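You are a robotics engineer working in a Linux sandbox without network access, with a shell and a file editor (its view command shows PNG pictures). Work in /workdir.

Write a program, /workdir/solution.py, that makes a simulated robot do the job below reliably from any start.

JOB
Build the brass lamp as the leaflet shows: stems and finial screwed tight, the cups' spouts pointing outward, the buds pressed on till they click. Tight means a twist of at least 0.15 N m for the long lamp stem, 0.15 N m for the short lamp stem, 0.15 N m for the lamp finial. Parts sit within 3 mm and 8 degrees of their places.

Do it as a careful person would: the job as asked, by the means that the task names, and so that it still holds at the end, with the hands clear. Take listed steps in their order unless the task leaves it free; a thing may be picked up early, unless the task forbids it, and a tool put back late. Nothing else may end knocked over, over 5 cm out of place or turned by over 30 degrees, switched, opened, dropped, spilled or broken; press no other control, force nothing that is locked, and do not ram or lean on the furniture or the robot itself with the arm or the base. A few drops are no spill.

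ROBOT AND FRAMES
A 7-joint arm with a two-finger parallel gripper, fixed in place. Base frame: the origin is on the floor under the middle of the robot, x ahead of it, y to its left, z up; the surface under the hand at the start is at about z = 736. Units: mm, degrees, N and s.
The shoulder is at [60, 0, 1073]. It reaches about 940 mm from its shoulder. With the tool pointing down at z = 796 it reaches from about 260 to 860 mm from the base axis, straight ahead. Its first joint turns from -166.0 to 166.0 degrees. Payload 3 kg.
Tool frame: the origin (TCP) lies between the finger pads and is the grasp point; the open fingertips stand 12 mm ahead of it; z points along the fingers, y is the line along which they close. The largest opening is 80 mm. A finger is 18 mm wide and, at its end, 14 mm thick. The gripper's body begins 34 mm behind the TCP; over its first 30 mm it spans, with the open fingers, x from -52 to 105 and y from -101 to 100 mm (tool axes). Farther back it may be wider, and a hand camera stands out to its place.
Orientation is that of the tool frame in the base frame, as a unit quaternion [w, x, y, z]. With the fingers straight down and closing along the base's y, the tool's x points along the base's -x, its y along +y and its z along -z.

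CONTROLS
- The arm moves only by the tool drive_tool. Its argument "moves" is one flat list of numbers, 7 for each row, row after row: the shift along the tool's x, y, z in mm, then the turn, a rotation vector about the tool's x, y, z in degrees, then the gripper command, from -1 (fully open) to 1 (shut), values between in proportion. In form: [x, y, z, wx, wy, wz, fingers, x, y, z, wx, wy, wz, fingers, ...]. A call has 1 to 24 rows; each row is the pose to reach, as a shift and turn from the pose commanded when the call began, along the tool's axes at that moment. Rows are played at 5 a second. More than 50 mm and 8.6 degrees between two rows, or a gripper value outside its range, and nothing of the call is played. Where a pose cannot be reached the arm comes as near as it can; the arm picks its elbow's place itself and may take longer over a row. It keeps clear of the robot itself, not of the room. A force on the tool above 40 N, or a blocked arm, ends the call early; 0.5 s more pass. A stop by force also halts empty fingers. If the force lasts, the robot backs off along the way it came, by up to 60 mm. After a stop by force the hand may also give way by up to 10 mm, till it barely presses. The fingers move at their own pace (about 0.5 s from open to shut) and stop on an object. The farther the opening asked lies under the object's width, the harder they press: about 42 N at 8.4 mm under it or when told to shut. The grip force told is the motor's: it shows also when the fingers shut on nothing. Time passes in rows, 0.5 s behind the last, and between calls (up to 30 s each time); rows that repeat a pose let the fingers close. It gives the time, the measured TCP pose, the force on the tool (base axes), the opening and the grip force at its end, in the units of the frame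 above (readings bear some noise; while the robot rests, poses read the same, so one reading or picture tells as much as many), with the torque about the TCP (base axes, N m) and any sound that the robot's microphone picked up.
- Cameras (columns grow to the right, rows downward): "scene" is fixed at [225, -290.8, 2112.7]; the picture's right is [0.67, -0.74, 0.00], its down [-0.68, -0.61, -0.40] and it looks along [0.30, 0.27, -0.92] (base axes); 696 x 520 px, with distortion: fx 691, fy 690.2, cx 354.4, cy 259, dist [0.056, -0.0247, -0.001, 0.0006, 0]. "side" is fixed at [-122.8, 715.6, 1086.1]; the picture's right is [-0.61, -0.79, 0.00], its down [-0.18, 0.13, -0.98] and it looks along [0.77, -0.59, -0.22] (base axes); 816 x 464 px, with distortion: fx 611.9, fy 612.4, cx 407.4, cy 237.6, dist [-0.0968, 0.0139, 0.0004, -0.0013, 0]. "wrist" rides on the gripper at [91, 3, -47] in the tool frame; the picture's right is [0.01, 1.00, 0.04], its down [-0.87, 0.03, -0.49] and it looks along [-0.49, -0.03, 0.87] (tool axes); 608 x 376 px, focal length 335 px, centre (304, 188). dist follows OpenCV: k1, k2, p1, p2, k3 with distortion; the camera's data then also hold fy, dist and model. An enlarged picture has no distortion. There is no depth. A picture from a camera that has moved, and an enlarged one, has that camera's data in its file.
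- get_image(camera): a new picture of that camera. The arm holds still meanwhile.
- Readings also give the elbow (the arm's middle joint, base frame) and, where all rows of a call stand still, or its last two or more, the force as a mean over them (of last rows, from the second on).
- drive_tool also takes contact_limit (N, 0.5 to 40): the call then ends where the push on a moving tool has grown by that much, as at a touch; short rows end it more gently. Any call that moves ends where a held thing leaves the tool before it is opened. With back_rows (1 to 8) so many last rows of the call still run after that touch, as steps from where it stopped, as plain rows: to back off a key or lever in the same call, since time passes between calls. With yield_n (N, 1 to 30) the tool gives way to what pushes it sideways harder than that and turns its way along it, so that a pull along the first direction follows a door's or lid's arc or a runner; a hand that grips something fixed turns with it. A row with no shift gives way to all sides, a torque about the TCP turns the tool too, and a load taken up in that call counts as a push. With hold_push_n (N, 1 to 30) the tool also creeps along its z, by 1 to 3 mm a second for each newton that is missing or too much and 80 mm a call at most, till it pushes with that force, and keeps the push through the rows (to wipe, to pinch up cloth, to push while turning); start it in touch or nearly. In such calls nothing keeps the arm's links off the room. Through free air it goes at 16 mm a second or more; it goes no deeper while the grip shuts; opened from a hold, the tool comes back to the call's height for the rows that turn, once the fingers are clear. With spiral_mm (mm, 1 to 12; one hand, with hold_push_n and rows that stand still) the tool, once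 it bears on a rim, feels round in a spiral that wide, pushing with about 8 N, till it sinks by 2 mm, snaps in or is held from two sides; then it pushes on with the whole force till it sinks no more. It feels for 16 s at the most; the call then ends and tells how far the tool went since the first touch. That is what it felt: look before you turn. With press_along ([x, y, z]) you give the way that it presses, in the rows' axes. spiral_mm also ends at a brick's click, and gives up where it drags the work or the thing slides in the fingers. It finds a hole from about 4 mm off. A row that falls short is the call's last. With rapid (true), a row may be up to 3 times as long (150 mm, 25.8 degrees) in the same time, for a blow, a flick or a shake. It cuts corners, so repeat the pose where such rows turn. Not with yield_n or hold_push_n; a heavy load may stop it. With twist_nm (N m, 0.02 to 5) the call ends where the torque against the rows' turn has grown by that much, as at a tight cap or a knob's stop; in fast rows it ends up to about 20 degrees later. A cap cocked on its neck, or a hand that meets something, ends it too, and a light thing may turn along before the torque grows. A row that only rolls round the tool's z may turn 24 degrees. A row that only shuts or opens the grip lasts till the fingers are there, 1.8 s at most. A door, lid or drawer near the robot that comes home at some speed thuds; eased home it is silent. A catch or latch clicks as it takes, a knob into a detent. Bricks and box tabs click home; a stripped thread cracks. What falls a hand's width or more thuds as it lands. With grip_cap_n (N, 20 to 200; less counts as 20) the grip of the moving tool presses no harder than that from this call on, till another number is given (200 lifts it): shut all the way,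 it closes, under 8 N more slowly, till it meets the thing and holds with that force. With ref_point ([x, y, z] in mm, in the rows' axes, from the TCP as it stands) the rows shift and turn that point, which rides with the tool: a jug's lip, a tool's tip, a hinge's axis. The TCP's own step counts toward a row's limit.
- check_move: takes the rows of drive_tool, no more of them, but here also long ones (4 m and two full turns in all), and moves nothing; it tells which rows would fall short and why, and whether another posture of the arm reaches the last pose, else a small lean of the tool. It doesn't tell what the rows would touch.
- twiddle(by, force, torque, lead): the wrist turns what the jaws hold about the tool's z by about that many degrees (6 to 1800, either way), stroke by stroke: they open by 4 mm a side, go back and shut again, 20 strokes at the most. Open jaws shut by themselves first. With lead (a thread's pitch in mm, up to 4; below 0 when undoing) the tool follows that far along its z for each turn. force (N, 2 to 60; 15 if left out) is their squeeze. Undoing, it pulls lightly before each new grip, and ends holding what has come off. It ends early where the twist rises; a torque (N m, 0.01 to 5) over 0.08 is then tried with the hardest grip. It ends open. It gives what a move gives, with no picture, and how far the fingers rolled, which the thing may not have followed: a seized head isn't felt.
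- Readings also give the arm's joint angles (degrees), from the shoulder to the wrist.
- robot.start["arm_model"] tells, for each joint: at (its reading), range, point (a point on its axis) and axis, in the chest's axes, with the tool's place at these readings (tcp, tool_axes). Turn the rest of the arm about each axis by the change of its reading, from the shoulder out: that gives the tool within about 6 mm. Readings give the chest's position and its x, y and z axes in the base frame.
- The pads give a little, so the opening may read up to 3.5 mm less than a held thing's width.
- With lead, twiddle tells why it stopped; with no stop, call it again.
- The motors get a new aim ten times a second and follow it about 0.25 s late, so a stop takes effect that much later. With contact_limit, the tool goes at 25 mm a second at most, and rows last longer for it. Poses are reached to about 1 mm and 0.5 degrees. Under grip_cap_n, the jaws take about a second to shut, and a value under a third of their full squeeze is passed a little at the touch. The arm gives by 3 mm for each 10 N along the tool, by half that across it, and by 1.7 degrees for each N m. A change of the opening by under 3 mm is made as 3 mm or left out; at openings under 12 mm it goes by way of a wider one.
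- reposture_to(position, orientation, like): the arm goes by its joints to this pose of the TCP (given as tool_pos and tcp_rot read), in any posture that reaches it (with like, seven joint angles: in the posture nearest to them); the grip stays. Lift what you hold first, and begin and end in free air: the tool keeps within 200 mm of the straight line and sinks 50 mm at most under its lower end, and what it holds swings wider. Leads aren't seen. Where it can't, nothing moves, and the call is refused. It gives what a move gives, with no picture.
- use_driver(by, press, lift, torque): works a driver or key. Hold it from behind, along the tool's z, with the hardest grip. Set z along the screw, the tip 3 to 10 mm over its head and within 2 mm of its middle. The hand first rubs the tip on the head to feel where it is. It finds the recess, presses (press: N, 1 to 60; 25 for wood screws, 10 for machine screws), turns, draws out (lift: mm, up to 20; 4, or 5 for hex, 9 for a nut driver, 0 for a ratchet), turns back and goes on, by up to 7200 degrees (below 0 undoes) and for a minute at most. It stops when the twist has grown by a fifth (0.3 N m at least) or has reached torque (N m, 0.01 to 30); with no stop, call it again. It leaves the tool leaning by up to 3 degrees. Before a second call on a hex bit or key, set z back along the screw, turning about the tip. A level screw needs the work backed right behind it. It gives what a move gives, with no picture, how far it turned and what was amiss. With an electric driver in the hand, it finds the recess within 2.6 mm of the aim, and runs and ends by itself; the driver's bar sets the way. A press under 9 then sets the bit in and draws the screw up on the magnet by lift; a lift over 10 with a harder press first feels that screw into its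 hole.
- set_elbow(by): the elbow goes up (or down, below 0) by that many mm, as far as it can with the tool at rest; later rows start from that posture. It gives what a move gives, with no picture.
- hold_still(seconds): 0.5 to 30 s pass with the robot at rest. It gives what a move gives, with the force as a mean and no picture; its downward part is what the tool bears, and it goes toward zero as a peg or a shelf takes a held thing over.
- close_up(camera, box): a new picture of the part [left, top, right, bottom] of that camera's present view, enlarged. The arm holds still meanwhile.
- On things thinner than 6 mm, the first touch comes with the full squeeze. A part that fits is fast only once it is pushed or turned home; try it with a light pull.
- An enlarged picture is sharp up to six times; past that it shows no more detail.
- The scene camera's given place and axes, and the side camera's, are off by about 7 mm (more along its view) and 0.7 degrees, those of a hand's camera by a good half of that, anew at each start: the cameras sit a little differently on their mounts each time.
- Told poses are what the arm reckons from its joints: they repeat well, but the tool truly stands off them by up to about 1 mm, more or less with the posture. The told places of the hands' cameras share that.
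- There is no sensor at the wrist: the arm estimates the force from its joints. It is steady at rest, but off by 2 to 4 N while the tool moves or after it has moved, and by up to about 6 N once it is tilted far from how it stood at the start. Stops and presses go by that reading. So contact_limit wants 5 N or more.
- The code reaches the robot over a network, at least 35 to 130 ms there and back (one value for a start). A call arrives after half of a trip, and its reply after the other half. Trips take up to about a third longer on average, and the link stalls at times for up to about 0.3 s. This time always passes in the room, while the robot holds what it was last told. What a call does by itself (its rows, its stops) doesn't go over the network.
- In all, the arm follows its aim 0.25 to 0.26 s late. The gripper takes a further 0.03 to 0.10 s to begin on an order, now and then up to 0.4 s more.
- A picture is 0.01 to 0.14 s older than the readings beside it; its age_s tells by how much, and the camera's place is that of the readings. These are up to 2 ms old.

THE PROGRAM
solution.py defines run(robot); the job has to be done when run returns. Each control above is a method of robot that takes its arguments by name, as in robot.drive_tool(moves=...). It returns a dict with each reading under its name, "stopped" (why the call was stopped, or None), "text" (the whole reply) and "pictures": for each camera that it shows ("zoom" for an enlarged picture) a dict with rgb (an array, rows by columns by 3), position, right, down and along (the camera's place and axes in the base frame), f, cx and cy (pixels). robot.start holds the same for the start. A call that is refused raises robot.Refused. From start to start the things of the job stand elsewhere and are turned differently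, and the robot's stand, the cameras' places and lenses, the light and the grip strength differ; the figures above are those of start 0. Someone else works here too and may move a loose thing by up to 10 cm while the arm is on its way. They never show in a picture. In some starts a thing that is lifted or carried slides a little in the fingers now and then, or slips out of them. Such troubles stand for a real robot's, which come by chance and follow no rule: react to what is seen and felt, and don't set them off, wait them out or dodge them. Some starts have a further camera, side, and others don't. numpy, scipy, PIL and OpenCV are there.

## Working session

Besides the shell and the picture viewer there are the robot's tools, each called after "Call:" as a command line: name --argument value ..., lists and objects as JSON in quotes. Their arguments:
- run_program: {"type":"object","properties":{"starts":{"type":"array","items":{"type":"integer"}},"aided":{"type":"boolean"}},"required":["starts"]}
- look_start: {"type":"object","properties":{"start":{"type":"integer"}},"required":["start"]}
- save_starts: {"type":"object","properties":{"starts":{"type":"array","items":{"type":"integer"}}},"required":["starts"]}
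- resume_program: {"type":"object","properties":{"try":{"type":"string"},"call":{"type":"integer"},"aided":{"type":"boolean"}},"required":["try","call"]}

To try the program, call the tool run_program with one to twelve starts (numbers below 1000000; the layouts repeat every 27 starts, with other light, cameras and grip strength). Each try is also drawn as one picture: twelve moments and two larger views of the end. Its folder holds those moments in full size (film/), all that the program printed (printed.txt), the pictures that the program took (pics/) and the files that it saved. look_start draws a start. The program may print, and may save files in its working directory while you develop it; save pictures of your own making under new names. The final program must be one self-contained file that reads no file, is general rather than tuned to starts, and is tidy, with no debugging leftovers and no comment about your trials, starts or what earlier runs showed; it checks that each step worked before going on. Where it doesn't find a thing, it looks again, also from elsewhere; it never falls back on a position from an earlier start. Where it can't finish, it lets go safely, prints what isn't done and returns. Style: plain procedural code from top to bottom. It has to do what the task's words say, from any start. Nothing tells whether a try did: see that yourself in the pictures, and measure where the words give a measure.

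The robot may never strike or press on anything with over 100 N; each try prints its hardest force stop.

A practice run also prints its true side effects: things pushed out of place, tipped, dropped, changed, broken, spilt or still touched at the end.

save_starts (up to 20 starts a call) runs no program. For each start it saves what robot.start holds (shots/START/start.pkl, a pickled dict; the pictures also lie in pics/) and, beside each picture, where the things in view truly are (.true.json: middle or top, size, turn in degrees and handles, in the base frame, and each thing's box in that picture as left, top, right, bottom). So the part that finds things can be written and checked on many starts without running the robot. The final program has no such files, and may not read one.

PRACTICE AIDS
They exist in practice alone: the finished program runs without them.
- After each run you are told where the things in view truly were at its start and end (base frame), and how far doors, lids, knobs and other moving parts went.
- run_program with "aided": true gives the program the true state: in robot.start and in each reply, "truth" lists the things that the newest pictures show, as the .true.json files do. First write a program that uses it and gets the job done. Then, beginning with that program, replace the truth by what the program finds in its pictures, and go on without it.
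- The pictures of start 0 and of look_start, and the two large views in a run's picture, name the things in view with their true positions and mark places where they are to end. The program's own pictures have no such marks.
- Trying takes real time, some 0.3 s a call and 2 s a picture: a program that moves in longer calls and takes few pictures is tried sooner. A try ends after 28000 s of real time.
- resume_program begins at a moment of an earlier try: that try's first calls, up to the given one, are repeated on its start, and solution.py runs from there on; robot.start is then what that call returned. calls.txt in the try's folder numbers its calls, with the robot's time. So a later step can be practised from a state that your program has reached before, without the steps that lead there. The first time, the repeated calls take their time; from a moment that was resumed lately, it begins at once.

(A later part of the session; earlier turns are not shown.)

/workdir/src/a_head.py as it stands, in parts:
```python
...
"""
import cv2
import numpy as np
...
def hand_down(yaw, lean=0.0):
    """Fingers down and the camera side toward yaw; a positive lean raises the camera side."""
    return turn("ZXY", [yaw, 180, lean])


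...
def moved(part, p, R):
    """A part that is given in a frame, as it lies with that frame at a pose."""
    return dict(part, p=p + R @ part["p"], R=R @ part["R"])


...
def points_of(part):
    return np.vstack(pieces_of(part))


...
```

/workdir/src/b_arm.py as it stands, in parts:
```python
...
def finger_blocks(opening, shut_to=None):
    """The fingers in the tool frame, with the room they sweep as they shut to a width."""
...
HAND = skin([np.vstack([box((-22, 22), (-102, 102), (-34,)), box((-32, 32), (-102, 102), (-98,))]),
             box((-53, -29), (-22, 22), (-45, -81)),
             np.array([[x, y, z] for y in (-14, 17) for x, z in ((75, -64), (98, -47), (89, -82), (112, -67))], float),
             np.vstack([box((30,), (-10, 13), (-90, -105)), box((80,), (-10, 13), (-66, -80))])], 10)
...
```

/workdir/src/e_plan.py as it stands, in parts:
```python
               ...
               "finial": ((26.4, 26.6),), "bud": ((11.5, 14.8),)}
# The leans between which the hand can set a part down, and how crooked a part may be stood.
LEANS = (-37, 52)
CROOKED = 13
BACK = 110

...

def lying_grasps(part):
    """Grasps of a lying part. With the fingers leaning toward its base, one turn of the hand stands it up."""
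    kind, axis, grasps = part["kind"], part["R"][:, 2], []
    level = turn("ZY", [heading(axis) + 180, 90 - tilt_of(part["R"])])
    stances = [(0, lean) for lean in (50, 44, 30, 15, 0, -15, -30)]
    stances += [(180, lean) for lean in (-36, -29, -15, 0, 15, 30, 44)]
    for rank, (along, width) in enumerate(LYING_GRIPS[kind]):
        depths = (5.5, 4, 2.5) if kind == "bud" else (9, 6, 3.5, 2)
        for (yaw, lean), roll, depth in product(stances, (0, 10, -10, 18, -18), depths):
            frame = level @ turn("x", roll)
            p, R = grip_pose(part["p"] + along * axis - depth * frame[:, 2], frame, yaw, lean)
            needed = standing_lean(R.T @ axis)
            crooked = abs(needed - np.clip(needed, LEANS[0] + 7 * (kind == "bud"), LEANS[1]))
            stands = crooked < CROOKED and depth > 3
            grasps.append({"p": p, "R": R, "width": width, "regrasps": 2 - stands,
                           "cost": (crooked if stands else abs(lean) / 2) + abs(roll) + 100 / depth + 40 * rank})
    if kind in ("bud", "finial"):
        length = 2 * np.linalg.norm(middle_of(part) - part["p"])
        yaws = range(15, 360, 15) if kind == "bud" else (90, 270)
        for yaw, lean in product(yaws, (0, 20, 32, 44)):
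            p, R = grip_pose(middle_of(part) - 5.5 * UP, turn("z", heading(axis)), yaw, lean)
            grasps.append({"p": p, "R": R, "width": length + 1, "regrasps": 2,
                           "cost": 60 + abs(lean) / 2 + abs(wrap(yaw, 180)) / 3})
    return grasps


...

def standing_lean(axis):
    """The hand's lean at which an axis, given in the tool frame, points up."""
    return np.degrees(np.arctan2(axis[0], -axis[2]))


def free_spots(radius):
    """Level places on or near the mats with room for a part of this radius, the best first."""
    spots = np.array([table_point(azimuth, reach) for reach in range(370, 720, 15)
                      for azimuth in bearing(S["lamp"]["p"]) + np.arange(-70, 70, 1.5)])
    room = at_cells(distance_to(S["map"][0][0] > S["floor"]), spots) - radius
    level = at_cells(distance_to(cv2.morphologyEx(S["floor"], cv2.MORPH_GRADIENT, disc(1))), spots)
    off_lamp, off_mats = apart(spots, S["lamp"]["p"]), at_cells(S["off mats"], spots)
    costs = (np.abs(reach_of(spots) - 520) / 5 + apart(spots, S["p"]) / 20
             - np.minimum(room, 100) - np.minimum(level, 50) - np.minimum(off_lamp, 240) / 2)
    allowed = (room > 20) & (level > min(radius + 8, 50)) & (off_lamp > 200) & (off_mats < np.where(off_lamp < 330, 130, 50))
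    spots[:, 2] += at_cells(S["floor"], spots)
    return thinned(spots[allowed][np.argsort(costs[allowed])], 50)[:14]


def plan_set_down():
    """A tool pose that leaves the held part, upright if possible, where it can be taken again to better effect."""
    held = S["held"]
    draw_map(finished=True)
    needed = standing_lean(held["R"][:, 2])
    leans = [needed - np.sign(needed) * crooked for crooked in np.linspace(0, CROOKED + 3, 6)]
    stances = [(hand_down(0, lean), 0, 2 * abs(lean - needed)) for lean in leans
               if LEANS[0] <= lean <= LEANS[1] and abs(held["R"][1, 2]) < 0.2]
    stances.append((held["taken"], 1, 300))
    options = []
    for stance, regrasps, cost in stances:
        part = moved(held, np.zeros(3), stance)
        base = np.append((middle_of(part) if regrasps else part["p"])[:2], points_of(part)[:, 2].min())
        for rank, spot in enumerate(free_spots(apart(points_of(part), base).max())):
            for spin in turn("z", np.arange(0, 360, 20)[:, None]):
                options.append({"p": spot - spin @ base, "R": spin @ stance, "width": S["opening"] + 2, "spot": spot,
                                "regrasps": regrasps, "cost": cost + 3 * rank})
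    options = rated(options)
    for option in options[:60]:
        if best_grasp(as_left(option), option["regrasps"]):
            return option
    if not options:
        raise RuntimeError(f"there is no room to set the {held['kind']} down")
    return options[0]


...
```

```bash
        if arm_fits(far, R)[1][0] and hand_fits(far, R, skin(finger_blocks(80), 10), 6):
            travel(far, R)
            views.append(look())
            line(way_out(p, R), R)
            break
    else:
        travel(way_out(p, R), R)
    views.append(look())
    line(p - 60 * R[:, 2], R, step=25)
    views.append(look())
    if any(apart(place, centre) < 60 for place in take_stock(views, centre, 75)):
        raise RuntimeError("something has come to lie in the hand's way")


def pick_up(part, grasp):
    """Measures a part from close by, takes it and lifts it. Gives the grasp that it ended up with."""
    for _ in range(3):
        S["jaws"] = max(grasp["jaws"], 60)
        look_round(grasp["p"], grasp["R"], middle_of(part))
        former, grasp = grasp, any(other is part for other in S["parts"]) and plan_grasp(part, like=grasp)
        #D log("PICK", part["kind"], part["p"], f"tilt {tilt_of(part['R']):.0f} score {part['score']:.2f}", grasp and {k: v for k, v in grasp.items() if k != "R"}, grasp and 180 - tilt_of(grasp["R"]))
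        if not grasp:
            raise RuntimeError(f"the {part['kind']} isn't lying as it was")
        if angle_between(former["R"], grasp["R"]) < 15:
            break
    else:
        raise RuntimeError(f"the views of the {part['kind']} disagree")
    p, R = grasp["p"], grasp["R"]
    S["jaws"] = grasp["jaws"]
    S["failed"].append((p, R))
    line(p - 50 * R[:, 2], R, rest=1)
    if feel_to(p, R) and np.linalg.norm(S["p"] - p) > 2:
        raise RuntimeError(f"the fingers met something on their way to the {part['kind']}")
    held = moved(part, -S["R"].T @ S["p"], S["R"].T)
    set_jaws(0)
    if S["opening"] < 8:
        raise RuntimeError(f"the fingers missed the {part['kind']}")
    held["p"][1] -= middle_of(held)[1]
    S["held"] = dict(held, taken=R)
    forget(part)
    play([(p + rise * UP, R) for rise in (3, 8)] + rows_between((p + 15 * UP, R), (way_out(p, R), R), 25))
    S["failed"].pop()
    return grasp


def check_hold():
    """Measures how the part sits in the fingers, and tells whether that is still as it was taken."""
    before = in_hand()
    view = dict(look(points_of(before), 10), held=[])
    hide([view], everything_but(None))
    axes = np.kron(np.eye(2), S["R"])
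    hold = axes @ np.diag([0.1, 1e-4, 1e-4, 30, 0.3, 0.05]) @ axes.T
    p, R = fit(SHAPES[before["kind"]], before["p"], before["R"], [view], hold, (8, 6, 4, 3, 2, 1.5, 1))
    now = dict(before, p=p, R=R)
    score = agreement(now, [view])
    #D log("HOLD", before["kind"], S["R"].T @ (middle_of(now) - middle_of(before)), S["R"].T @ (p - before["p"]), S["R"].T @ Rotation.from_matrix(R @ before["R"].T).as_rotvec(degrees=True), f"{agreement(before, [view]):.2f} -> {score:.2f}")
    if score < 0.5:
        return False
    S["held"] = moved(now, -S["R"].T @ S["p"], S["R"].T)
    return np.linalg.norm(p - before["p"]) < 3.5 and tilt_of(before["R"].T @ R) < 4


def set_down():
    """Sets the held part down on a free spot and sees how it rests."""
    option = plan_set_down()
    draw_map()
    travel(option["p"] + 70 * UP, option["R"])
    if not check_hold():
        option = plan_set_down()
        draw_map()
        travel(option["p"] + 70 * UP, option["R"])
    p, R, part = option["p"], option["R"], as_left(option)
    #D log("SET DOWN", part["kind"], {k: v for k, v in option.items() if k != "R"}, "lean", 180 - tilt_of(R), "tilt", tilt_of(R @ S["held"]["R"]))
    S["failed"].append((p, R))
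    view = look()
    hide([view], everything_but(None))
    if any(apart(patch["place"], option["spot"]) < 35 + patch["size"] / 2 for patch in patches(view)):
        raise RuntimeError("something has come to lie on a free spot")
    line(p + 30 * UP, R, step=20)
    if not (feel_to(p + 12 * UP, R) or feel_to(p - 12 * UP, R, step=2)) or S["p"][2] > p[2] + 15:
        raise RuntimeError(f"the {part['kind']} didn't come down on the table")
    #D log("   touch", S["p"] - p)
    S["failed"].pop()
    let_go(option["jaws"])
    S["parts"].append(part)
    line(S["aim"][0] + 15 * UP, step=8)
    line(way_out(p, R), R, step=25)
    look_round(p, R, middle_of(part))


def let_go(opening):
    S["held"] = None
    set_jaws(opening)


# ---------------------------------------------------------------- building

def check_lamp(views, spins=(0,)):
    """Measures where the lamp stands and how it is turned."""
    hide(views, S["parts"])
    lamp = best_spin(S["lamp"], views, spins)
    p, R = fit(SHAPES["lamp"], np.append(lamp["p"][:2], S["table"]), lamp["R"], views, RESTING, (8, 6, 4, 3, 2, 1.5, 1.5))
    lamp = dict(lamp, p=p, R=R if len(S["built"]) > STEPS.index("branch") else S["lamp"]["R"])
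    #D log("LAMP", p, p - S["lamp"]["p"], f"turn {wrap(heading(lamp['R'][:, 0]) - heading(S['lamp']['R'][:, 0])):.1f} score {agreement(lamp, views):.2f}")
    if agreement(lamp, views) < 0.5:
        raise RuntimeError("the lamp doesn't stand as it did")
    S["lamp"] = lamp


def look_from_above():
    draw_map()
    top = S["lamp"]["p"] + min(points_of(S["lamp"])[:, 2].max() - S["table"], 140) * UP
    views = go_and_look(top, 0, 230) + go_and_look(top, 12, 240, 50) + go_and_look(top, 12, 240, -50)
    if not views:
        raise RuntimeError("the lamp is out of reach")
    return views


def over_seat(place):
    return in_hand()["p"][2] - on_lamp(place)["p"][2]


def slip_on(place):
    """Lowers the held part over its stud or pin, feeling for the hole if it lands on the rim."""
    kind = place["kind"]
    seat, tip = SEATS[kind]
    limit = 7.5 if kind in THREADED else 5 if kind == "bud" else 3
    p, R = mount_pose(place, S["held"])
    if not feel_to(p + (tip - seat + 3) * UP, R, step=4):
        feel_to(p - 5 * UP, R, step=2)
    #D log("SLIP ON", kind, f"{over_seat(place):.1f}", S["R"].T @ (S["p"] - p))
    for width in (3, 5):
        if limit < over_seat(place) < tip - seat + 4:
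            play([S["aim"]], rest=4, hold_push_n=8, spiral_mm=width)
            #D log("SPIRAL", kind, f"{over_seat(place):.1f}", S["R"].T @ (S["p"] - p))
    if over_seat(place) > limit:
        raise RuntimeError(f"the {kind} didn't go on")


def clicked():
    return "snap" in S["heard"] or "click" in S["heard"]


def press_home(place):
    """Presses a bud, harder each time, till it clicks: first in the grip, then with a fingertip on its point."""
    for force in (13, 18):
        if not clicked():
            play([S["aim"]], rest=6, hold_push_n=force)
    #D log("PRESSED", f"{over_seat(place):.1f}", S["heard"])
    let_go(27)
    if not clicked():
        point = on_lamp(place)["p"] + 33 * UP + 6 * S["R"][:, 1]
        line(S["aim"][0] + 30 * UP)
        set_jaws(0)
        line(point + 12 * UP)
        feel_to(point - 2 * UP, step=2)
        for force in (20, 25, 30):
            if not clicked():
                play([S["aim"]], rest=6, hold_push_n=force)
    return clicked()


def screw_tight(place):
    """Turns a threaded part down until the wrist feels it tight."""
    S["held"], start, rolled = None, S["p"][2], 0
    while rolled < 2800:
        reply = note(S["robot"].twiddle(by=1800, lead=1.25, torque=0.25))
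        S["jaws"] = S["opening"]
        rolled += max(reply["fingers rolled"], 200)
        #D log("SCREW", rolled, S["p"][2] - start, reply["stopped"])
        if "torque" in (reply["stopped"] or "") and rolled > 1100:
            return True
    return False


def mount():
    """Puts the held part on the lamp and makes it fast. Keeps hold of it if it has shifted in the fingers."""
    places = mountings(S["held"])
    if not places:
        return
    place, kind = places[0], S["held"]["kind"]
    seat, tip = SEATS[kind]
    p, R = mount_pose(place, S["held"])
    draw_map()
    travel(p + (tip - seat + 75) * UP, R)
    if not check_hold():
        return
    views = [look()]
    check_lamp(views)
    p, R = mount_pose(place, S["held"])
    line(p + (tip - seat + 50) * UP, R, step=25)
    if feel_to(p + (tip - seat + 12) * UP, R):
        raise RuntimeError(f"the {kind} met something over the lamp")
    check_lamp(views + [look()])
    S["heard"] = ""
    slip_on(place)
    if kind in THREADED:
        fast = screw_tight(place)
    elif kind == "bud":
        fast = press_home(place)
    else:
        fast = True
        let_go(S["opening"] + 14)
    S["built"].append(dict(place, fast=fast))
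    SHAPES["lamp"] = SHAPES["lamp"] + pieces_of(place)
    line(S["aim"][0] + 70 * UP, step=20)
    true_up()


def twists():
    """Measures the lamp from above. Gives its cups and its bowl, each with the angle by which it is turned amiss."""
    views = look_from_above()
    check_lamp(views, range(-36, 36, 4))
    found = []
    for place in S["built"]:
        if place["kind"] in ("cup", "bowl"):
            others = [on_lamp(other) for other in S["built"] if other is not place]
            hide(views, S["parts"] + others + [dict(S["lamp"], kind="foot")])
            part = best_spin(on_lamp(place), views, range(0, PERIODS[place["kind"]], 6))
            p, R = fit(SHAPES[part["kind"]], part["p"], part["R"], views, RESTING, (3, 2, 1.5, 1.5))
            found.append((place, wrap(heading(R[:, 0]) - heading(on_lamp(place)["R"][:, 0]), PERIODS[place["kind"]])))
            #D log("   TWIST", place["kind"], p - on_lamp(place)["p"], f"{found[-1][1]:.1f} score {agreement(dict(part, p=p, R=R), views):.2f}")
    return found


def true_up():
    twists()


def get_clear():
    """Backs the hand out after a mishap."""
    if not S["held"] or S["opening"] < 8:
        let_go(min(S["opening"] + 6, 80))
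    feel_to(S["p"] - 60 * S["R"][:, 2] + 10 * UP)


def begin(robot):
    S.update(robot=robot, heard="", held=None, jaws=80, table=740.0, lamp=None, parts=[], built=[], failed=[],
             stale=True, calibrated=False)
    S.update({name: blank() for name in ("floor", "blue", "pegs", "leaflets", "walls", "off mats")})
    SHAPES["lamp"] = SHAPES["foot"]
    note(robot.start)
    #D if dev_begin(robot): return
    learn_arm(robot.start)
    learn_camera(robot.start["pictures"]["wrist"])
    S["bearings"] = mat_bearings(robot.start["pictures"]["scene"])


def advance():
    """Takes one part, and either mounts it or sets it down so that it can be mounted."""
    if S["held"]:
        set_down()
    if S["stale"]:
        survey()
    #D checkpoint()
    if len(S["built"]) <= STEPS.index("branch"):
        S["lamp"]["R"] = turn("z", bearing(S["lamp"]["p"]) + 9)
    part, grasp = choose_part()
    grasp = pick_up(part, grasp)
    if part["kind"] == STEPS[len(S["built"])] and not grasp["regrasps"]:
        mount()
    if S["held"]:
        set_down()


def run(robot):
    begin(robot)
    mishaps = 0
    for _ in range(90):
        if len(S["built"]) == len(STEPS) or mishaps > 5:
            break
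        done = len(S["built"])
        try:
            advance()
        except (RuntimeError, robot.Refused) as mishap:
            print("Starting over on this step:", mishap)
            #D log("MISHAP", mishap, traceback.format_exc(limit=-3))
            mishaps += 1
            S["stale"] = True
            get_clear()
        if len(S["built"]) > done:
            mishaps = 0
    print("Not done:", STEPS[len(S["built"]):])
    #D dev_end()
E
python3 - <<'E'
f='/workdir/dev/devlib.py'; t=open(f).read()
a=t.index('def begin(robot)')
t=t[:a]+'''import zlib
def dev_begin(robot):
    S["robot"] = _Spy(robot)
    if "STATE" in globals():
        S.update(pickle.loads(zlib.decompress(STATE))); note(robot.start)
        SHAPES["lamp"] = SHAPES["foot"] + [x for p in S["built"] for x in pieces_of(p)]
        S["off mats"] = distance_to(stamped([np.vstack([cell_places(S["floor"]), points_of(S["lamp"])])]))
        return True
    S["sidecam"] = {k: v for k, v in robot.start["pictures"].get("side", {}).items() if k != "rgb"}
def checkpoint():
    n = S["robot"].n
    open(f"state_{n}.pkl", "wb").write(zlib.compress(pickle.dumps({k: v for k, v in S.items() if k not in ("robot", "map", "off mats")}))); log("CHECKPOINT", n, "built", len(S["built"]), f"cpu {time.process_time():.0f}")
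def dev_end():
    if S["sidecam"] and S["lamp"]: side(S["lamp"]["p"] + 130 * UP, 300)
'''
open(f,'w').write(t)
f='/workdir/dev/off.py'; t=open(f).read()
t=t.replace("def load_state(f): S.update(pickle.load(open(f,'rb')))","""import zlib
def load_state(f):
    S.update(pickle.loads(zlib.decompress(open(f,'rb').read())))
    SHAPES["lamp"] = SHAPES["foot"] + [x for p in S["built"] for x in pieces_of(p)]
    S["off mats"] = distance_to(stamped([np.vstack([cell_places(S["floor"]), points_of(S["lamp"])])]))""")
t=t.replace("f'/workdir/runs/{run:03d}_*/pics/{n:03d}_*.png'","f'/workdir/runs/{run}/pics/{n:03d}_*.png'")
open(f,'w').write(t)
E
echo "" > dev/none.py
cat > dev/t6.py <<'E'
"""dry run of the planner on stock states"""
from off import *
import off
for n in map(int,sys.argv[1:]):
    S.clear(); S.update(pickle.load(open(f'../tmp/stock{n}.pkl','rb'))); S.update(built=[],failed=[],walls=blank(),held=None); SHAPES['lamp']=SHAPES['foot']
    things = [cell_places(S["floor"]), S["shoulder"] + ring(150, 0)] + [part["p"] for part in S["parts"]]
    S["walls"][distance_to(stamped([np.vstack(things)])) > 150] = WALL
    S["lamp"]["R"] = turn("z", bearing(S["lamp"]["p"]) + 9); print('== start',n)
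    for it in range(50):
        if len(S['built'])==16: break
        t0=time.time()
        try: part,g=choose_part()
        except RuntimeError as e: print(e); break
        p,R=g['p'],g['R']; S['p'],S['R']=p,R; S['held']=dict(moved(part,-R.T@p,R.T),taken=R); forget(part)
        s=f"{part['kind']:10} r{reach_of(middle_of(part)):.0f} d{apart(middle_of(part),S['lamp']['p']):.0f} t{tilt_of(part['R']):.0f} rg{g['regrasps']} c{g['cost']:.0f} lean{standing_lean(R[2]):.0f} q{inverse(p,R)[0][0].round()}"
        t1=time.time()
        if part['kind']==STEPS[len(S['built'])] and not g['regrasps']:
            pl=mountings(S['held'])[0]; S['built'].append(pl); SHAPES['lamp']=SHAPES['lamp']+pieces_of(pl); S['p'],S['R']=mount_pose(pl,S['held']); s+=' MOUNT'
        else:
            o=plan_set_down(); S['parts'].append(as_left(o)); S['p'],S['R']=o['p'],o['R']
            s+=f" -> r{reach_of(o['spot']):.0f} d{apart(o['spot'],S['lamp']['p']):.0f} c{o['cost']:.0f} lean{standing_lean(o['R'][2]):.0f} tilt{tilt_of(o['R']@S['held']['R']):.0f} q{inverse(o['p'],o['R'])[0][0].round()}"
        S['held']=None; print(s.replace('. ',' ').replace('  ',' '),f'{t1-t0:.1f}+{time.time()-t1:.1f}s')
E
cd dev && sed -i "s/built=\[0\]/built=[],held=None/; s/pz=take_stock(w+near)/pz=take_stock(w+near,F,np.inf)/; s/,len(S\['tried'\]))/)/; /S\['tried'\]/d" t4.py && python3 t4.py 2 4 7 18 21 24 | grep -v blue | cut -c1-400 && python3 t6.py 2 7
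```

```text
2 lamp True [1.68 2.54 2.9 ] 0.92 [(367, 29, 425, 221)]
   bran 0.88 d7 t0/0; long 0.87 d1 t90/90; shor 0.88 d2 t92/92; dish 0.95 d2 t0/0; cup 0.90 d5 t0/0; bowl 0.90 d1 t2/0; cup 0.90 d5 t0/0; fini 0.79 d1 t90/90; cup 0.92 d6 t0/0; cup 0.86 d6 t0/0; cup 0.90 d6 t0/0; bud 0.94 d2 t90/90; bud 0.95 d2 t90/90; bud 0.91 d1 t90/90; bud 0.86 d3 t105/90; bud 0.93 d28 t90/90
4 lamp True [ 1.26 -1.7  -0.58] 0.91 [(438, 31, 429, 230)]
   shor 0.89 d1 t0/0; bran 0.83 d7 t0/0; long 0.88 d1 t89/90; dish 0.96 d1 t0/0; bowl 0.89 d1 t0/0; cup 0.93 d4 t0/0; cup 0.94 d7 t0/0; cup 0.91 d5 t0/0; cup 0.92 d5 t0/0; cup 0.93 d5 t0/0; fini 0.90 d1 t89/90; bud 0.93 d39 t90/90; bud 0.98 d1 t90/90; bud 0.94 d1 t90/90; bud 0.90 d1 t0/0; bud 0.92 d1 t90/90
7 lamp True [ 0.31 -2.31 -2.5 ] 0.83 [(488, 30, 414, 209), (80, 51, 188, 69)]
   bran 0.86 d7 t0/0; long 0.88 d2 t90/90; dish 0.94 d2 t0/0; shor 0.84 d2 t0/0; fini 0.89 d2 t89/90; cup 0.92 d6 t0/0; cup 0.91 d5 t0/0; bowl 0.83 d1 t0/0; cup 0.85 d5 t22/21; cup 0.92 d5 t0/0; cup 0.91 d6 t0/0; bud 0.89 d2 t10/0; bud 0.90 d1 t90/90; bud 0.93 d0 t90/90; bud 0.89 d102 t90/0; bud 0.88 d2 t11/0
18 lamp True [ 0.76  4.36 -2.2 ] 0.66 [(405, 30, 414, 208)]
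   bran 0.85 d7 t0/0; dish 0.93 d2 t0/0; long 0.78 d1 t91/90; shor 0.83 d2 t92/92; bowl 0.91 d2 t0/0; cup 0.85 d6 t0/0; cup 0.86 d4 t0/0; fini 0.88 d2 t89/90; cup 0.85 d6 t0/0; cup 0.86 d5 t0/0; cup 0.87 d6 t0/0; bud 0.89 d0 t90/90; bud 0.93 d1 t90/90; bud 0.88 d30 t90/90; bud 0.84 d3 t9/0; bud 0.93 d1 t90/90
21 lamp True [-1.06  1.53 -0.27] 0.55 [(255, 30, 404, 204)]
   bran 0.91 d7 t0/0; dish 0.94 d1 t0/0; long 0.92 d1 t90/90; bowl 0.91 d1 t0/0; cup 0.91 d6 t0/0; fini 0.91 d1 t89/90; cup 0.91 d6 t0/0; shor 0.92 d0 t0/0; cup 0.89 d5 t0/0; cup 0.89 d5 t0/0; bud 0.93 d1 t90/90; bud 0.88 d127 t90/90; bud 0.85 d0 t0/0; bud 0.87 d1 t0/0; bud 0.92 d1 t0/0
24 lamp True [-5.19  1.87  0.97] 0.92 [(528, 31, 429, 235)]
   bran 0.88 d7 t0/0; dish 0.95 d2 t0/0; long 0.86 d1 t91/90; shor 0.90 d1 t92/92; bowl 0.91 d1 t0/0; cup 0.83 d6 t0/0; fini 0.91 d2 t90/90; cup 0.92 d6 t0/0; cup 0.93 d6 t0/0; cup 0.94 d5 t0/0; cup 0.88 d6 t0/0; bud 0.96 d1 t90/90; bud 0.88 d1 t90/90; bud 0.88 d1 t90/90; bud 0.91 d1 t90/90; bud 0.83 d79 t90/90
== start 2Traceback (most recent call last):
  File "/workdir/dev/t6.py", line 12, in <module>
    try: part,g=choose_part()
                ~~~~~~~~~~~^^
  File "/workdir/src/e_plan.py", line 223, in choose_part
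    plans = [(part, grasp) for part in due if (grasp := plan_grasp(part))]
                                                        ~~~~~~~~~~^^^^^^
  File "/workdir/src/e_plan.py", line 116, in plan_grasp
    return best_grasp(part, like=like)
  File "/workdir/src/e_plan.py", line 104, in best_grasp
    grasps = lying_grasps(part) if tilt_of(part["R"]) > 50 and part["kind"] in LYING_GRIPS else upright_grasps(part)
                                                                                                ~~~~~~~~~~~~~~^^^^^^
  File "/workdir/src/e_plan.py", line 30, in upright_grasps
    for yaw, lean, higher in product(range(0, 360, 12), (0, 20, -20, 30, -30, 44), (0, 3, 6.5)):
                             ^^^^^^^
NameError: name 'product' is not defined. Did you mean: 'project'?
```

```bash
cd /workdir && sed -i 's/^import cv2$/from itertools import compress, product\n\nimport cv2/' src/a_head.py && cd dev && python3 t6.py 2 7
```

```text
== start 2
dish    r757 d243 t0 rg0 c1 lean0 q[-53 62 -0 67  0 51 -53.] MOUNT 0.1+0.0s
bud    r562 d98 t90 rg2 c223 lean0 q[-46 35  0 122 -0 23 -72.] -> r415 d305 c309 lean0 tilt90 q[-65 23 -0 150 -0  7 -91.] 0.4+0.8s
short stem r615 d150 t92 rg1 c153 lean-31 q[ -26  52  2  82  4  76 -172.] -> r505 d384 c32 lean51 tilt10 q[-7 51 5 90 10 89 13.] 0.5+1.0s
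long stem r523 d133 t90 rg1 c164 lean44 q[ 4 35 -25 128 -78 29 -17.] -> r415 d291 c32 lean-36 tilt10 q[ -47  24  24 142  49  35 -149.] 0.7+0.9s
long stem r415 d291 t0 rg0 c2 lean0 q[-11 13 -0 153 -0 14 -95.] MOUNT 0.6+0.0s
branch   r706 d355 t0 rg0 c16 lean0 q[ -7 51  0 86  0 42 -67.] MOUNT 0.2+0.0s
short stem r505 d384 t0 rg0 c1 lean0 q[ 2 25  0 135 -0 20 50.] MOUNT 0.2+0.0s
cup    r537 d389 t0 rg0 c5 lean-0 q[-77 33  0 127 -0 20 33.] MOUNT 1.7+0.0s
cup    r636 d402 t0 rg0 c4 lean-0 q[-75 42  0 105 -0 32 44.] MOUNT 1.3+0.0s
cup    r530 d206 t0 rg0 c11 lean0 q[-57 31 -0 129 -0 20 62.] MOUNT 1.2+0.0s
cup    r680 d343 t0 rg0 c23 lean0 q[-68 48 -0 94  0 38 101.] MOUNT 0.9+0.0s
cup    r616 d177 t0 rg1 c107 lean0 q[-54 40  0 110 -0 30 -99.] -> r535 d352 c4 lean0 tilt0 q[-73 32  0 128 -0 20 -53.] 0.4+1.8s
cup    r535 d352 t0 rg0 c38 lean0 q[-73 32 -0 128  0 20 103.] MOUNT 0.2+0.0s
bud    r415 d305 t90 rg1 c142 lean-29 q[ -97  26  25 144  47  25 -145.] -> r520 d337 c307 lean-29 tilt90 q[-101  35  25 129  44  22 -126.] 1.1+0.8s
bud    r520 d337 t90 rg1 c133 lean-29 q[-101  35  25 129  44  22 -126.] -> r520 d337 c305 lean-29 tilt90 q[-101  35  25 129  44  22 -126.] 1.1+0.8s
bud    r520 d337 t90 rg1 c133 lean-29 q[-101  35  25 129  44  22 -126.] -> r520 d337 c305 lean-29 tilt90 q[-101  35  25 129  44  22 -126.] 1.1+0.8s
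bud    r520 d337 t90 rg1 c133 lean-29 q[-101  35  25 129  44  22 -126.] -> r520 d337 c305 lean-29 tilt90 q[-101  35  25 129  44  22 -126.] 1.3+0.8s
bud    r520 d337 t90 rg1 c133 lean-29 q[-101  35  25 129  44  22 -126.] -> r520 d337 c305 lean-29 tilt90 q[-101  35  25 129  44  22 -126.] 1.1+0.8s
bud    r520 d337 t90 rg1 c133 lean-29 q[-101  35  25 129  44  22 -126.] -> r520 d337 c305 lean-29 tilt90 q[-101  35  25 129  44  22 -126.] 1.1+0.8s
bud    r520 d337 t90 rg1 c133 lean-29 q[-101  35  25 129  44  22 -126.] -> r520 d337 c305 lean-29 tilt90 q[-101  35  25 129  44  22 -126.] 1.1+0.8s
bud    r520 d337 t90 rg1 c133 lean-29 q[-101  35  25 129  44  22 -126.] -> r520 d337 c305 lean-29 tilt90 q[-101  35  25 129  44  22 -126.] 1.1+0.8s
bud    r520 d337 t90 rg1 c133 lean-29 q[-101  35  25 129  44  22 -126.] -> r520 d337 c305 lean-29 tilt90 q[-101  35  25 129  44  22 -126.] 1.1+0.8s
bud    r520 d337 t90 rg1 c133 lean-29 q[-101  35  25 129  44  22 -126.] -> r520 d337 c305 lean-29 tilt90 q[-101  35  25 129  44  22 -126.] 1.1+0.8s
bud    r520 d337 t90 rg1 c133 lean-29 q[-101  35  25 129  44  22 -126.] -> r520 d337 c305 lean-29 tilt90 q[-101  35  25 129  44  22 -126.] 1.1+0.8s
bud    r520 d337 t90 rg1 c133 lean-29 q[-101  35  25 129  44  22 -126.] -> r520 d337 c305 lean-29 tilt90 q[-101  35  25 129  44  22 -126.] 1.2+0.8s
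bud    r520 d337 t90 rg1 c133 lean-29 q[-101  35  25 129  44  22 -126.] -> r520 d337 c305 lean-29 tilt90 q[-101  35  25 129  44  22 -126.] 1.2+0.8s
bud    r520 d337 t90 rg1 c133 lean-29 q[-101  35  25 129  44  22 -126.] -> r520 d337 c305 lean-29 tilt90 q[-101  35  25 129  44  22 -126.] 1.1+0.8s
bud    r520 d337 t90 rg1 c133 lean-29 q[-101  35  25 129  44  22 -126.] -> r520 d337 c305 lean-29 tilt90 q[-101  35  25 129  44  22 -126.] 1.2+0.8s
bud    r520 d337 t90 rg1 c133 lean-29 q[-101  35  25 129  44  22 -126.] -> r520 d337 c305 lean-29 tilt90 q[-101  35  25 129  44  22 -126.] 1.2+0.8s
bud    r520 d337 t90 rg1 c133 lean-29 q[-101  35  25 129  44  22 -126.] -> r520 d337 c305 lean-29 tilt90 q[-101  35  25 129  44  22 -126.] 1.1+0.8s
bud    r520 d337 t90 rg1 c133 lean-29 q[-101  35  25 129  44  22 -126.] -> r520 d337 c305 lean-29 tilt90 q[-101  35  25 129  44  22 -126.] 1.1+0.8s
bud    r520 d337 t90 rg1 c133 lean-29 q[-101  35  25 129  44  22 -126.] -> r520 d337 c305 lean-29 tilt90 q[-101  35  25 129  44  22 -126.] 1.1+0.8s
bud    r520 d337 t90 rg1 c133 lean-29 q[-101  35  25 129  44  22 -126.] -> r520 d337 c305 lean-29 tilt90 q[-101  35  25 129  44  22 -126.] 1.1+0.7s
bud    r520 d337 t90 rg1 c133 lean-29 q[-101  35  25 129  44  22 -126.] -> r520 d337 c305 lean-29 tilt90 q[-101  35  25 129  44  22 -126.] 1.1+0.8s
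bud    r520 d337 t90 rg1 c133 lean-29 q[-101  35  25 129  44  22 -126.] -> r520 d337 c305 lean-29 tilt90 q[-101  35  25 129  44  22 -126.] 1.1+0.8s
bud    r520 d337 t90 rg1 c133 lean-29 q[-101  35  25 129  44  22 -126.] -> r520 d337 c305 lean-29 tilt90 q[-101  35  25 129  44  22 -126.] 1.1+0.7s
bud    r520 d337 t90 rg1 c133 lean-29 q[-101  35  25 129  44  22 -126.] -> r520 d337 c305 lean-29 tilt90 q[-101  35  25 129  44  22 -126.] 1.1+0.7s
bud    r520 d337 t90 rg1 c133 lean-29 q[-101  35  25 129  44  22 -126.] -> r520 d337 c305 lean-29 tilt90 q[-101  35  25 129  44  22 -126.] 1.1+0.8s
bud    r520 d337 t90 rg1 c133 lean-29 q[-101  35  25 129  44  22 -126.] -> r520 d337 c305 lean-29 tilt90 q[-101  35  25 129  44  22 -126.] 1.1+0.8s
bud    r520 d337 t90 rg1 c133 lean-29 q[-101  35  25 129  44  22 -126.] -> r520 d337 c305 lean-29 tilt90 q[-101  35  25 129  44  22 -126.] 1.1+0.7s
bud    r520 d337 t90 rg1 c133 lean-29 q[-101  35  25 129  44  22 -126.] -> r520 d337 c305 lean-29 tilt90 q[-101  35  25 129  44  22 -126.] 1.0+0.7s
bud    r520 d337 t90 rg1 c133 lean-29 q[-101  35  25 129  44  22 -126.] -> r520 d337 c305 lean-29 tilt90 q[-101  35  25 129  44  22 -126.] 1.0+0.7s
bud    r520 d337 t90 rg1 c133 lean-29 q[-101  35  25 129  44  22 -126.] -> r520 d337 c305 lean-29 tilt90 q[-101  35  25 129  44  22 -126.] 1.0+0.7s
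bud    r520 d337 t90 rg1 c133 lean-29 q[-101  35  25 129  44  22 -126.] -> r520 d337 c305 lean-29 tilt90 q[-101  35  25 129  44  22 -126.] 1.0+0.7s
bud    r520 d337 t90 rg1 c133 lean-29 q[-101  35  25 129  44  22 -126.] -> r520 d337 c305 lean-29 tilt90 q[-101  35  25 129  44  22 -126.] 1.0+0.7s
bud    r520 d337 t90 rg1 c133 lean-29 q[-101  35  25 129  44  22 -126.] -> r520 d337 c305 lean-29 tilt90 q[-101  35  25 129  44  22 -126.] 1.0+0.6s
bud    r520 d337 t90 rg1 c133 lean-29 q[-101  35  25 129  44  22 -126.] -> r520 d337 c305 lean-29 tilt90 q[-101  35  25 129  44  22 -126.] 0.9+0.7s
bud    r520 d337 t90 rg1 c133 lean-29 q[-101  35  25 129  44  22 -126.] -> r520 d337 c305 lean-29 tilt90 q[-101  35  25 129  44  22 -126.] 1.0+0.7s
bud    r520 d337 t90 rg1 c133 lean-29 q[-101  35  25 129  44  22 -126.] -> r520 d337 c305 lean-29 tilt90 q[-101  35  25 129  44  22 -126.] 1.0+0.7s
bud    r520 d337 t90 rg1 c133 lean-29 q[-101  35  25 129  44  22 -126.] -> r520 d337 c305 lean-29 tilt90 q[-101  35  25 129  44  22 -126.] 0.9+0.7s
== start 7
dish    r748 d263 t0 rg0 c1 lean0 q[ -8 60 -0 71  0 49 -56.] MOUNT 0.1+0.0s
bud    r552 d123 t90 rg2 c222 lean0 q[ -7 33 -0 124  0 22 49.] -> r445 d324 c303 lean0 tilt90 q[-31 25 -0 145 -0 10 25.] 0.4+0.3s
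finial   r652 d180 t89 rg1 c163 lean43 q[ -8 47 25 107 62 26 68.] -> r505 d315 c36 lean-33 tilt13 q[ 21  35  13 119  24  51 -146.] 0.6+0.8s
long stem r508 d155 t90 rg2 c229 lean15 q[ 38  30 -16 138 -14  -0 -135.] -> r370 d245 c309 lean15 tilt90 q[ 52 20 -25 155 -41 11 -45.] 2.1+0.3s
long stem r370 d245 t90 rg1 c123 lean50 q[ 69 29 -24 144 -53 46 -19.] -> r400 d291 c30 lean-37 tilt3 q[ 31  29  4 128  8  59 -172.] 2.0+1.2s
long stem r400 d291 t0 rg0 c3 lean0 q[ 38  12  -0 155  -0  13 -142.] MOUNT 1.9+0.0s
branch   r709 d392 t0 rg0 c4 lean-0 q[ 39 52 -0 85  0 43 -33.] MOUNT 0.1+0.0s
short stem r627 d198 t0 rg0 c2 lean-0 q[ 24 38 -0 109  0 33 12.] MOUNT 0.1+0.0s
cup    r573 d309 t0 rg0 c1 lean-0 q[-26 35 -0 120  0 25 -50.] MOUNT 1.4+0.0s
cup    r719 d442 t0 rg0 c5 lean-0 q[-32 56 -0 81  0 43 -86.] MOUNT 1.1+0.0s
cup    r621 d196 t0 rg0 c1 lean-0 q[-12 40 -0 109  0 30 -84.] MOUNT 0.8+0.0s
cup    r626 d428 t0 rg0 c28 lean-0 q[-36 42 -0 108  0 30 101.] MOUNT 0.5+0.0s
cup    r504 d193 t22 rg1 c152 lean3 q[-34 29 17 135 24 18 -9.] -> r580 d245 c2 lean20 tilt0 q[-19 42  0 102  0 56  1.] 0.2+1.5s
cup    r580 d245 t0 rg0 c10 lean0 q[ -19  36  -0 119  0  25 -143.] MOUNT 0.2+0.0s
bud    r719 d324 t11 rg1 c105 lean6 q[ -21  50  2  93  2  26 -142.] -> r595 d251 c1 lean0 tilt0 q[ -19  37  -0 115  0  27 -139.] 1.1+1.4s
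bud    r595 d251 t0 rg0 c0 lean0 q[ -19  37  -0 115  0  27 -139.] MOUNT 0.9+0.0s
bud    r667 d190 t10 rg1 c111 lean10 q[-10 50  2 88  3 52  0.] -> r595 d251 c1 lean20 tilt0 q[-19 44  0 98  0 58  1.] 0.8+1.5s
bud    r595 d251 t0 rg0 c1 lean-0 q[-19 37 -0 115  0 27  5.] MOUNT 0.6+0.0s
bud    r445 d324 t90 rg1 c137 lean50 q[-42 43  5 107 11 78 12.] -> r520 d323 c32 lean-27 tilt13 q[-10 37 -18 143 -6 -25 24.] 0.5+1.2s
bud    r520 d323 t0 rg0 c2 lean0 q[-29 31 -0 131 -0 18  7.] MOUNT 0.6+0.0s
bud    r786 d425 t90 rg2 c360 lean32 q[ -8 65 -20 72 -21 31 -98.] -> r625 d322 c317 lean32 tilt90 q[ 2 45 -24 110 -33 29 -67.] 0.4+1.1s
bud    r625 d322 t90 rg1 c135 lean-29 q[-26 42  1 124  0 -15 -1.] -> r520 d310 c311 lean-29 tilt90 q[ -55  34  25 130  60  16 -128.] 0.3+0.8s
bud    r520 d310 t90 rg1 c135 lean-29 q[ -55  34  25 130  60  16 -128.] -> r520 d310 c307 lean-29 tilt90 q[ -55  34  25 130  60  16 -128.] 0.3+0.7s
bud    r520 d310 t90 rg1 c135 lean-29 q[ -55  34  25 130  60  16 -128.] -> r520 d310 c307 lean-29 tilt90 q[ -55  34  25 130  60  16 -128.] 0.3+0.8s
bud    r520 d310 t90 rg1 c135 lean-29 q[ -55  34  25 130  60  16 -128.] -> r520 d310 c307 lean-29 tilt90 q[ -55  34  25 130  60  16 -128.] 0.4+0.8s
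bud    r520 d310 t90 rg1 c135 lean-29 q[ -55  34  25 130  60  16 -128.] -> r520 d310 c307 lean-29 tilt90 q[ -55  34  25 130  60  16 -128.] 0.4+0.8s
bud    r520 d310 t90 rg1 c135 lean-29 q[ -55  34  25 130  60  16 -128.] -> r520 d310 c307 lean-29 tilt90 q[ -55  34  25 130  60  16 -128.] 0.4+0.8s
bud    r520 d310 t90 rg1 c135 lean-29 q[ -55  34  25 130  60  16 -128.] -> r520 d310 c307 lean-29 tilt90 q[ -55  34  25 130  60  16 -128.] 0.4+0.8s
bud    r520 d310 t90 rg1 c135 lean-29 q[ -55  34  25 130  60  16 -128.] -> r520 d310 c307 lean-29 tilt90 q[ -55  34  25 130  60  16 -128.] 0.4+0.8s
bud    r520 d310 t90 rg1 c135 lean-29 q[ -55  34  25 130  60  16 -128.] -> r520 d310 c307 lean-29 tilt90 q[ -55  34  25 130  60  16 -128.] 0.4+0.8s
bud    r520 d310 t90 rg1 c135 lean-29 q[ -55  34  25 130  60  16 -128.] -> r520 d310 c307 lean-29 tilt90 q[ -55  34  25 130  60  16 -128.] 0.4+0.8s
bud    r520 d310 t90 rg1 c135 lean-29 q[ -55  34  25 130  60  16 -128.] -> r520 d310 c307 lean-29 tilt90 q[ -55  34  25 130  60  16 -128.] 0.4+0.8s
bud    r520 d310 t90 rg1 c135 lean-29 q[ -55  34  25 130  60  16 -128.] -> r520 d310 c307 lean-29 tilt90 q[ -55  34  25 130  60  16 -128.] 0.4+0.8s
bud    r520 d310 t90 rg1 c135 lean-29 q[ -55  34  25 130  60  16 -128.] -> r520 d310 c307 lean-29 tilt90 q[ -55  34  25 130  60  16 -128.] 0.4+0.8s
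bud    r520 d310 t90 rg1 c135 lean-29 q[ -55  34  25 130  60  16 -128.] -> r520 d310 c307 lean-29 tilt90 q[ -55  34  25 130  60  16 -128.] 0.4+0.8s
bud    r520 d310 t90 rg1 c135 lean-29 q[ -55  34  25 130  60  16 -128.] -> r520 d310 c307 lean-29 tilt90 q[ -55  34  25 130  60  16 -128.] 0.4+0.9s
bud    r520 d310 t90 rg1 c135 lean-29 q[ -55  34  25 130  60  16 -128.] -> r520 d310 c307 lean-29 tilt90 q[ -55  34  25 130  60  16 -128.] 0.4+0.8s
bud    r520 d310 t90 rg1 c135 lean-29 q[ -55  34  25 130  60  16 -128.] -> r520 d310 c307 lean-29 tilt90 q[ -55  34  25 130  60  16 -128.] 0.4+0.8s
bud    r520 d310 t90 rg1 c135 lean-29 q[ -55  34  25 130  60  16 -128.] -> r520 d310 c307 lean-29 tilt90 q[ -55  34  25 130  60  16 -128.] 0.4+0.8s
bud    r520 d310 t90 rg1 c135 lean-29 q[ -55  34  25 130  60  16 -128.] -> r520 d310 c307 lean-29 tilt90 q[ -55  34  25 130  60  16 -128.] 0.4+0.8s
bud    r520 d310 t90 rg1 c135 lean-29 q[ -55  34  25 130  60  16 -128.] -> r520 d310 c307 lean-29 tilt90 q[ -55  34  25 130  60  16 -128.] 0.4+0.8s
bud    r520 d310 t90 rg1 c135 lean-29 q[ -55  34  25 130  60  16 -128.] -> r520 d310 c307 lean-29 tilt90 q[ -55  34  25 130  60  16 -128.] 0.4+0.8s
bud    r520 d310 t90 rg1 c135 lean-29 q[ -55  34  25 130  60  16 -128.] -> r520 d310 c307 lean-29 tilt90 q[ -55  34  25 130  60  16 -128.] 0.4+0.8s
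bud    r520 d310 t90 rg1 c135 lean-29 q[ -55  34  25 130  60  16 -128.] -> r520 d310 c307 lean-29 tilt90 q[ -55  34  25 130  60  16 -128.] 0.4+0.8s
bud    r520 d310 t90 rg1 c135 lean-29 q[ -55  34  25 130  60  16 -128.] -> r520 d310 c307 lean-29 tilt90 q[ -55  34  25 130  60  16 -128.] 0.4+0.8s
bud    r520 d310 t90 rg1 c135 lean-29 q[ -55  34  25 130  60  16 -128.] -> r520 d310 c307 lean-29 tilt90 q[ -55  34  25 130  60  16 -128.] 0.4+0.8s
bud    r520 d310 t90 rg1 c135 lean-29 q[ -55  34  25 130  60  16 -128.] -> r520 d310 c307 lean-29 tilt90 q[ -55  34  25 130  60  16 -128.] 0.4+0.8s
bud    r520 d310 t90 rg1 c135 lean-29 q[ -55  34  25 130  60  16 -128.] -> r520 d310 c307 lean-29 tilt90 q[ -55  34  25 130  60  16 -128.] 0.4+0.8s
bud    r520 d310 t90 rg1 c135 lean-29 q[ -55  34  25 130  60  16 -128.] -> r520 d310 c307 lean-29 tilt90 q[ -55  34  25 130  60  16 -128.] 0.3+0.8s
bud    r520 d310 t90 rg1 c135 lean-29 q[ -55  34  25 130  60  16 -128.] -> r520 d310 c307 lean-29 tilt90 q[ -55  34  25 130  60  16 -128.] 0.4+0.8s
```

```bash
cd /workdir && python3 - <<'E'
f='src/e_plan.py'; t=open(f).read()
t=t.replace('''# The leans between which the hand can set a part down, and how crooked a part may be stood.
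LEANS = (-37, 52)
CROOKED = 13
''','''# How crooked a part may be let go of and still rock upright.
CROOKED = {"long stem": 12, "short stem": 15, "finial": 17, "bud": 20}
''')
t=t.replace('''    stances = [(0, lean) for lean in (50, 44, 30, 15, 0, -15, -30)]
    stances += [(180, lean) for lean in (-36, -29, -15, 0, 15, 30, 44)]''','''    stances = [(0, lean) for lean in (48, 43, 30, 15, 0, -15, -28)]
    stances += [(180, lean) for lean in (-32, -28, -15, 0, 15, 30, 44)]''')
t=t.replace('''            needed = standing_lean(R.T @ axis)
            crooked = abs(needed - np.clip(needed, LEANS[0] + 7 * (kind == "bud"), LEANS[1]))
            stands = crooked < CROOKED and depth > 3
            grasps.append({"p": p, "R": R, "width": width, "regrasps": 2 - stands,
                           "cost": (crooked if stands else abs(lean) / 2) + abs(roll) + 100 / depth + 40 * rank})''',
'''            stands = standing_stances(moved(part, -R.T @ p, R.T)) if depth > 3 else []
            grasps.append({"p": p, "R": R, "width": width, "regrasps": 1 if stands else 2,
                           "cost": (stands[0][1] if stands else abs(lean) / 2) + abs(roll) + 100 / depth + 40 * rank})''')
a=t.index('def standing_lean'); b=t.index('def free_spots')
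t=t[:a]+t[b:]
t=t.replace('''def lying_grasps(part):''','''def standing_stances(held):
    """The hand's turns that stand a held part on the bare table, each with how crooked that leaves it."""
    needed = np.degrees(np.arctan2(held["R"][0, 2], -held["R"][2, 2]))
    if abs(needed) > 75 or abs(held["R"][1, 2]) > 0.2:
        return []
    points, fingers, stances = points_of(held), np.vstack(finger_blocks(20)), []
    for crooked in np.linspace(0, CROOKED.get(held["kind"], 20), 9):
        R = hand_down(0, needed - np.sign(needed) * crooked)
        if min((HAND @ R[2]).min() - 6.5, (fingers @ R[2]).min() - 1.2) > (points @ R[2]).min():
            stances.append((R, crooked))
    return stances[:2]


def lying_grasps(part):''')
a=t.index('    needed = standing_lean(held'); b=t.index('    options = []\n    for stance')
t=t[:a]+'''    stances = [(R, 0, 4 * crooked) for R, crooked in standing_stances(held)] + [(held["taken"], 1, 300)]
'''+t[b:]
open(f,'w').write(t)
E
cd dev && sed -i 's/^import off$/standing_lean=lambda a:np.degrees(np.arctan2(a[0],-a[2]))/; s/range(50)/range(36)/' t6.py && sed -i "s/S\['held'\]=None; print(s/S['held']=None\n        if 'MOUNT' not in s: print(s/" t6.py && python3 t6.py 2 18 21 | cut -c1-170 | uniq -w 60
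```

```text
== start 2
bud    r562 d98 t90 rg2 c223 lean0 q[-46 35  0 122 -0 23 -72.] -> r505 d384 c307 lean0 tilt90 q[  2  30  -0 134  -0  17 -123.] 0.5+0.7s
short stem r615 d150 t92 rg1 c144 lean-30 q[ -26  51  2  83  3  74 -172.] -> r430 d296 c34 lean56 tilt6 q[ 5 44 -7 107 -14 84 -14.] 0.6+0.8s
long stem r523 d133 t90 rg1 c158 lean43 q[ 4 35 -25 128 -78 28 -18.] -> r385 d242 c47 lean-40 tilt7 q[ -72  26  11 135  24  54 -161.] 0.8+0.7s
cup    r616 d177 t0 rg1 c107 lean0 q[-54 40  0 110 -0 30 -99.] -> r535 d352 c4 lean0 tilt0 q[-73 32  0 128 -0 20 -53.] 0.4+1.0s
bud    r505 d384 t90 rg1 c143 lean43 q[-20 42 13 110 24 62 29.] -> r505 d384 c87 lean-27 tilt20 q[-26 37 25 145  5 -24 -34.] 1.2+0.8s
bud    r772 d365 t90 rg2 c225 lean0 q[ -65  66  -0  59  0  55 -104.] -> r520 d337 c303 lean0 tilt90 q[-71 31  0 131 -0 18 -70.] 1.1+0.4s
bud    r520 d337 t90 rg1 c154 lean-32 q[-100  34  25 129  56  21 -132.] -> r520 d337 c86 lean38 tilt20 q[-67 46 -2 97 -4 75 -7.] 0.9+0.6s
bud    r815 d421 t105 rg2 c245 lean15 q[ -62  75  -7  46  -8  51 -119.] -> r520 d337 c306 lean15 tilt105 q[-58 32 -11 127 -18 29 -52.] 0.8+2.6s
bud    r520 d337 t105 rg2 c227 lean0 q[-71 31 -1 131 -1 18 -71.] -> r520 d337 c300 lean0 tilt105 q[-71 31 -1 131 -1 18 -71.] 0.8+2.6s
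bud    r520 d337 t105 rg2 c226 lean0 q[-71 31 -1 131 -1 18 -71.] -> r520 d337 c300 lean0 tilt105 q[-71 31 -1 131 -1 18 -71.] 0.8+2.6s
== start 18
bud    r433 d132 t90 rg2 c291 lean0 q[ -7 22  0 147  0 10 -94.] -> r685 d242 c307 lean0 tilt90 q[ -13  48  0  93  0  39 -120.] 0.5+0.6s
long stem r486 d269 t91 rg1 c134 lean-29 q[ 2 36 25 147 -15 -23 -49.] -> r415 d281 c26 lean59 tilt3 q[ 49 43 -5 106 -11 88 -11.] 2.5+0.7s
short stem r614 d224 t92 rg1 c154 lean45 q[ 6 54 14 83 24 77 52.] -> r520 d354 c59 lean-36 tilt11 q[ 22  36  14 115  25  54 -145.] 0.2+0.7s
cup    r352 d250 t0 rg1 c120 lean20 q[-29 18  7 151 14 30 14.] -> r505 d404 c3 lean20 tilt0 q[-36 33 -4 120 -6 46 -14.] 0.4+0.9s
bud    r645 d309 t9 rg1 c101 lean-6 q[-24 40 -0 111 -0 20 49.] -> r535 d270 c1 lean-0 tilt0 q[-25 30  0 129  0 22 55.] 1.2+0.8s
bud    r526 d154 t90 rg1 c146 lean48 q[-48 35 25 127 67 37 34.] -> r520 d240 c60 lean-29 tilt13 q[-54 36 25 144 -6 -22 -29.] 0.8+0.8s
bud    r685 d242 t90 rg1 c152 lean48 q[-38 49 25 102 81 21 47.] -> r520 d240 c61 lean-30 tilt13 q[-54 36 25 144 -6 -22 -29.] 0.7+0.8s
bud    r677 d368 t90 rg2 c275 lean0 q[-28 47  0 95  0 38 -73.] -> r520 d253 c301 lean0 tilt90 q[-23 29  0 131  0 20 -88.] 0.6+0.5s
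bud    r520 d253 t90 rg1 c152 lean48 q[-57 33 25 130 87 32 27.] -> r520 d253 c62 lean-29 tilt13 q[ -41  35  11 116  20  51 -146.] 0.3+0.8s
bud    r677 d390 t90 rg1 c150 lean-32 q[-42 46 12 114  5 -11 -20.] -> r520 d253 c85 lean38 tilt20 q[-22 45 -1 97 -1 76 -2.] 0.2+0.6s
finial   r714 d230 t89 rg1 c146 lean-14 q[ 26 49 -9 96 -10 21 10.] -> r460 d327 c80 lean58 tilt17 q[51 48 -4 96 -8 93 -9.] 0.2+0.5s
== start 21
short stem r608 d176 t0 rg0 c0 lean0 q[ 36 36 -0 113 -0 31 12.] -> r565 d341 c0 lean-0 tilt0 q[ 58 32 -0 123 -0 25 38.] 0.5+0.8sTraceback (most recent call last):
  File "/workdir/dev/t6.py", line 20, in <module>
    o=plan_set_down(); S['parts'].append(as_left(o)); S['p'],S['R']=o['p'],o['R']
  File "/workdir/src/e_plan.py", line 161, in plan_set_down
    raise RuntimeError(f"there is no room to set the {held['kind']} down")
RuntimeError: there is no room to set the finial down
```

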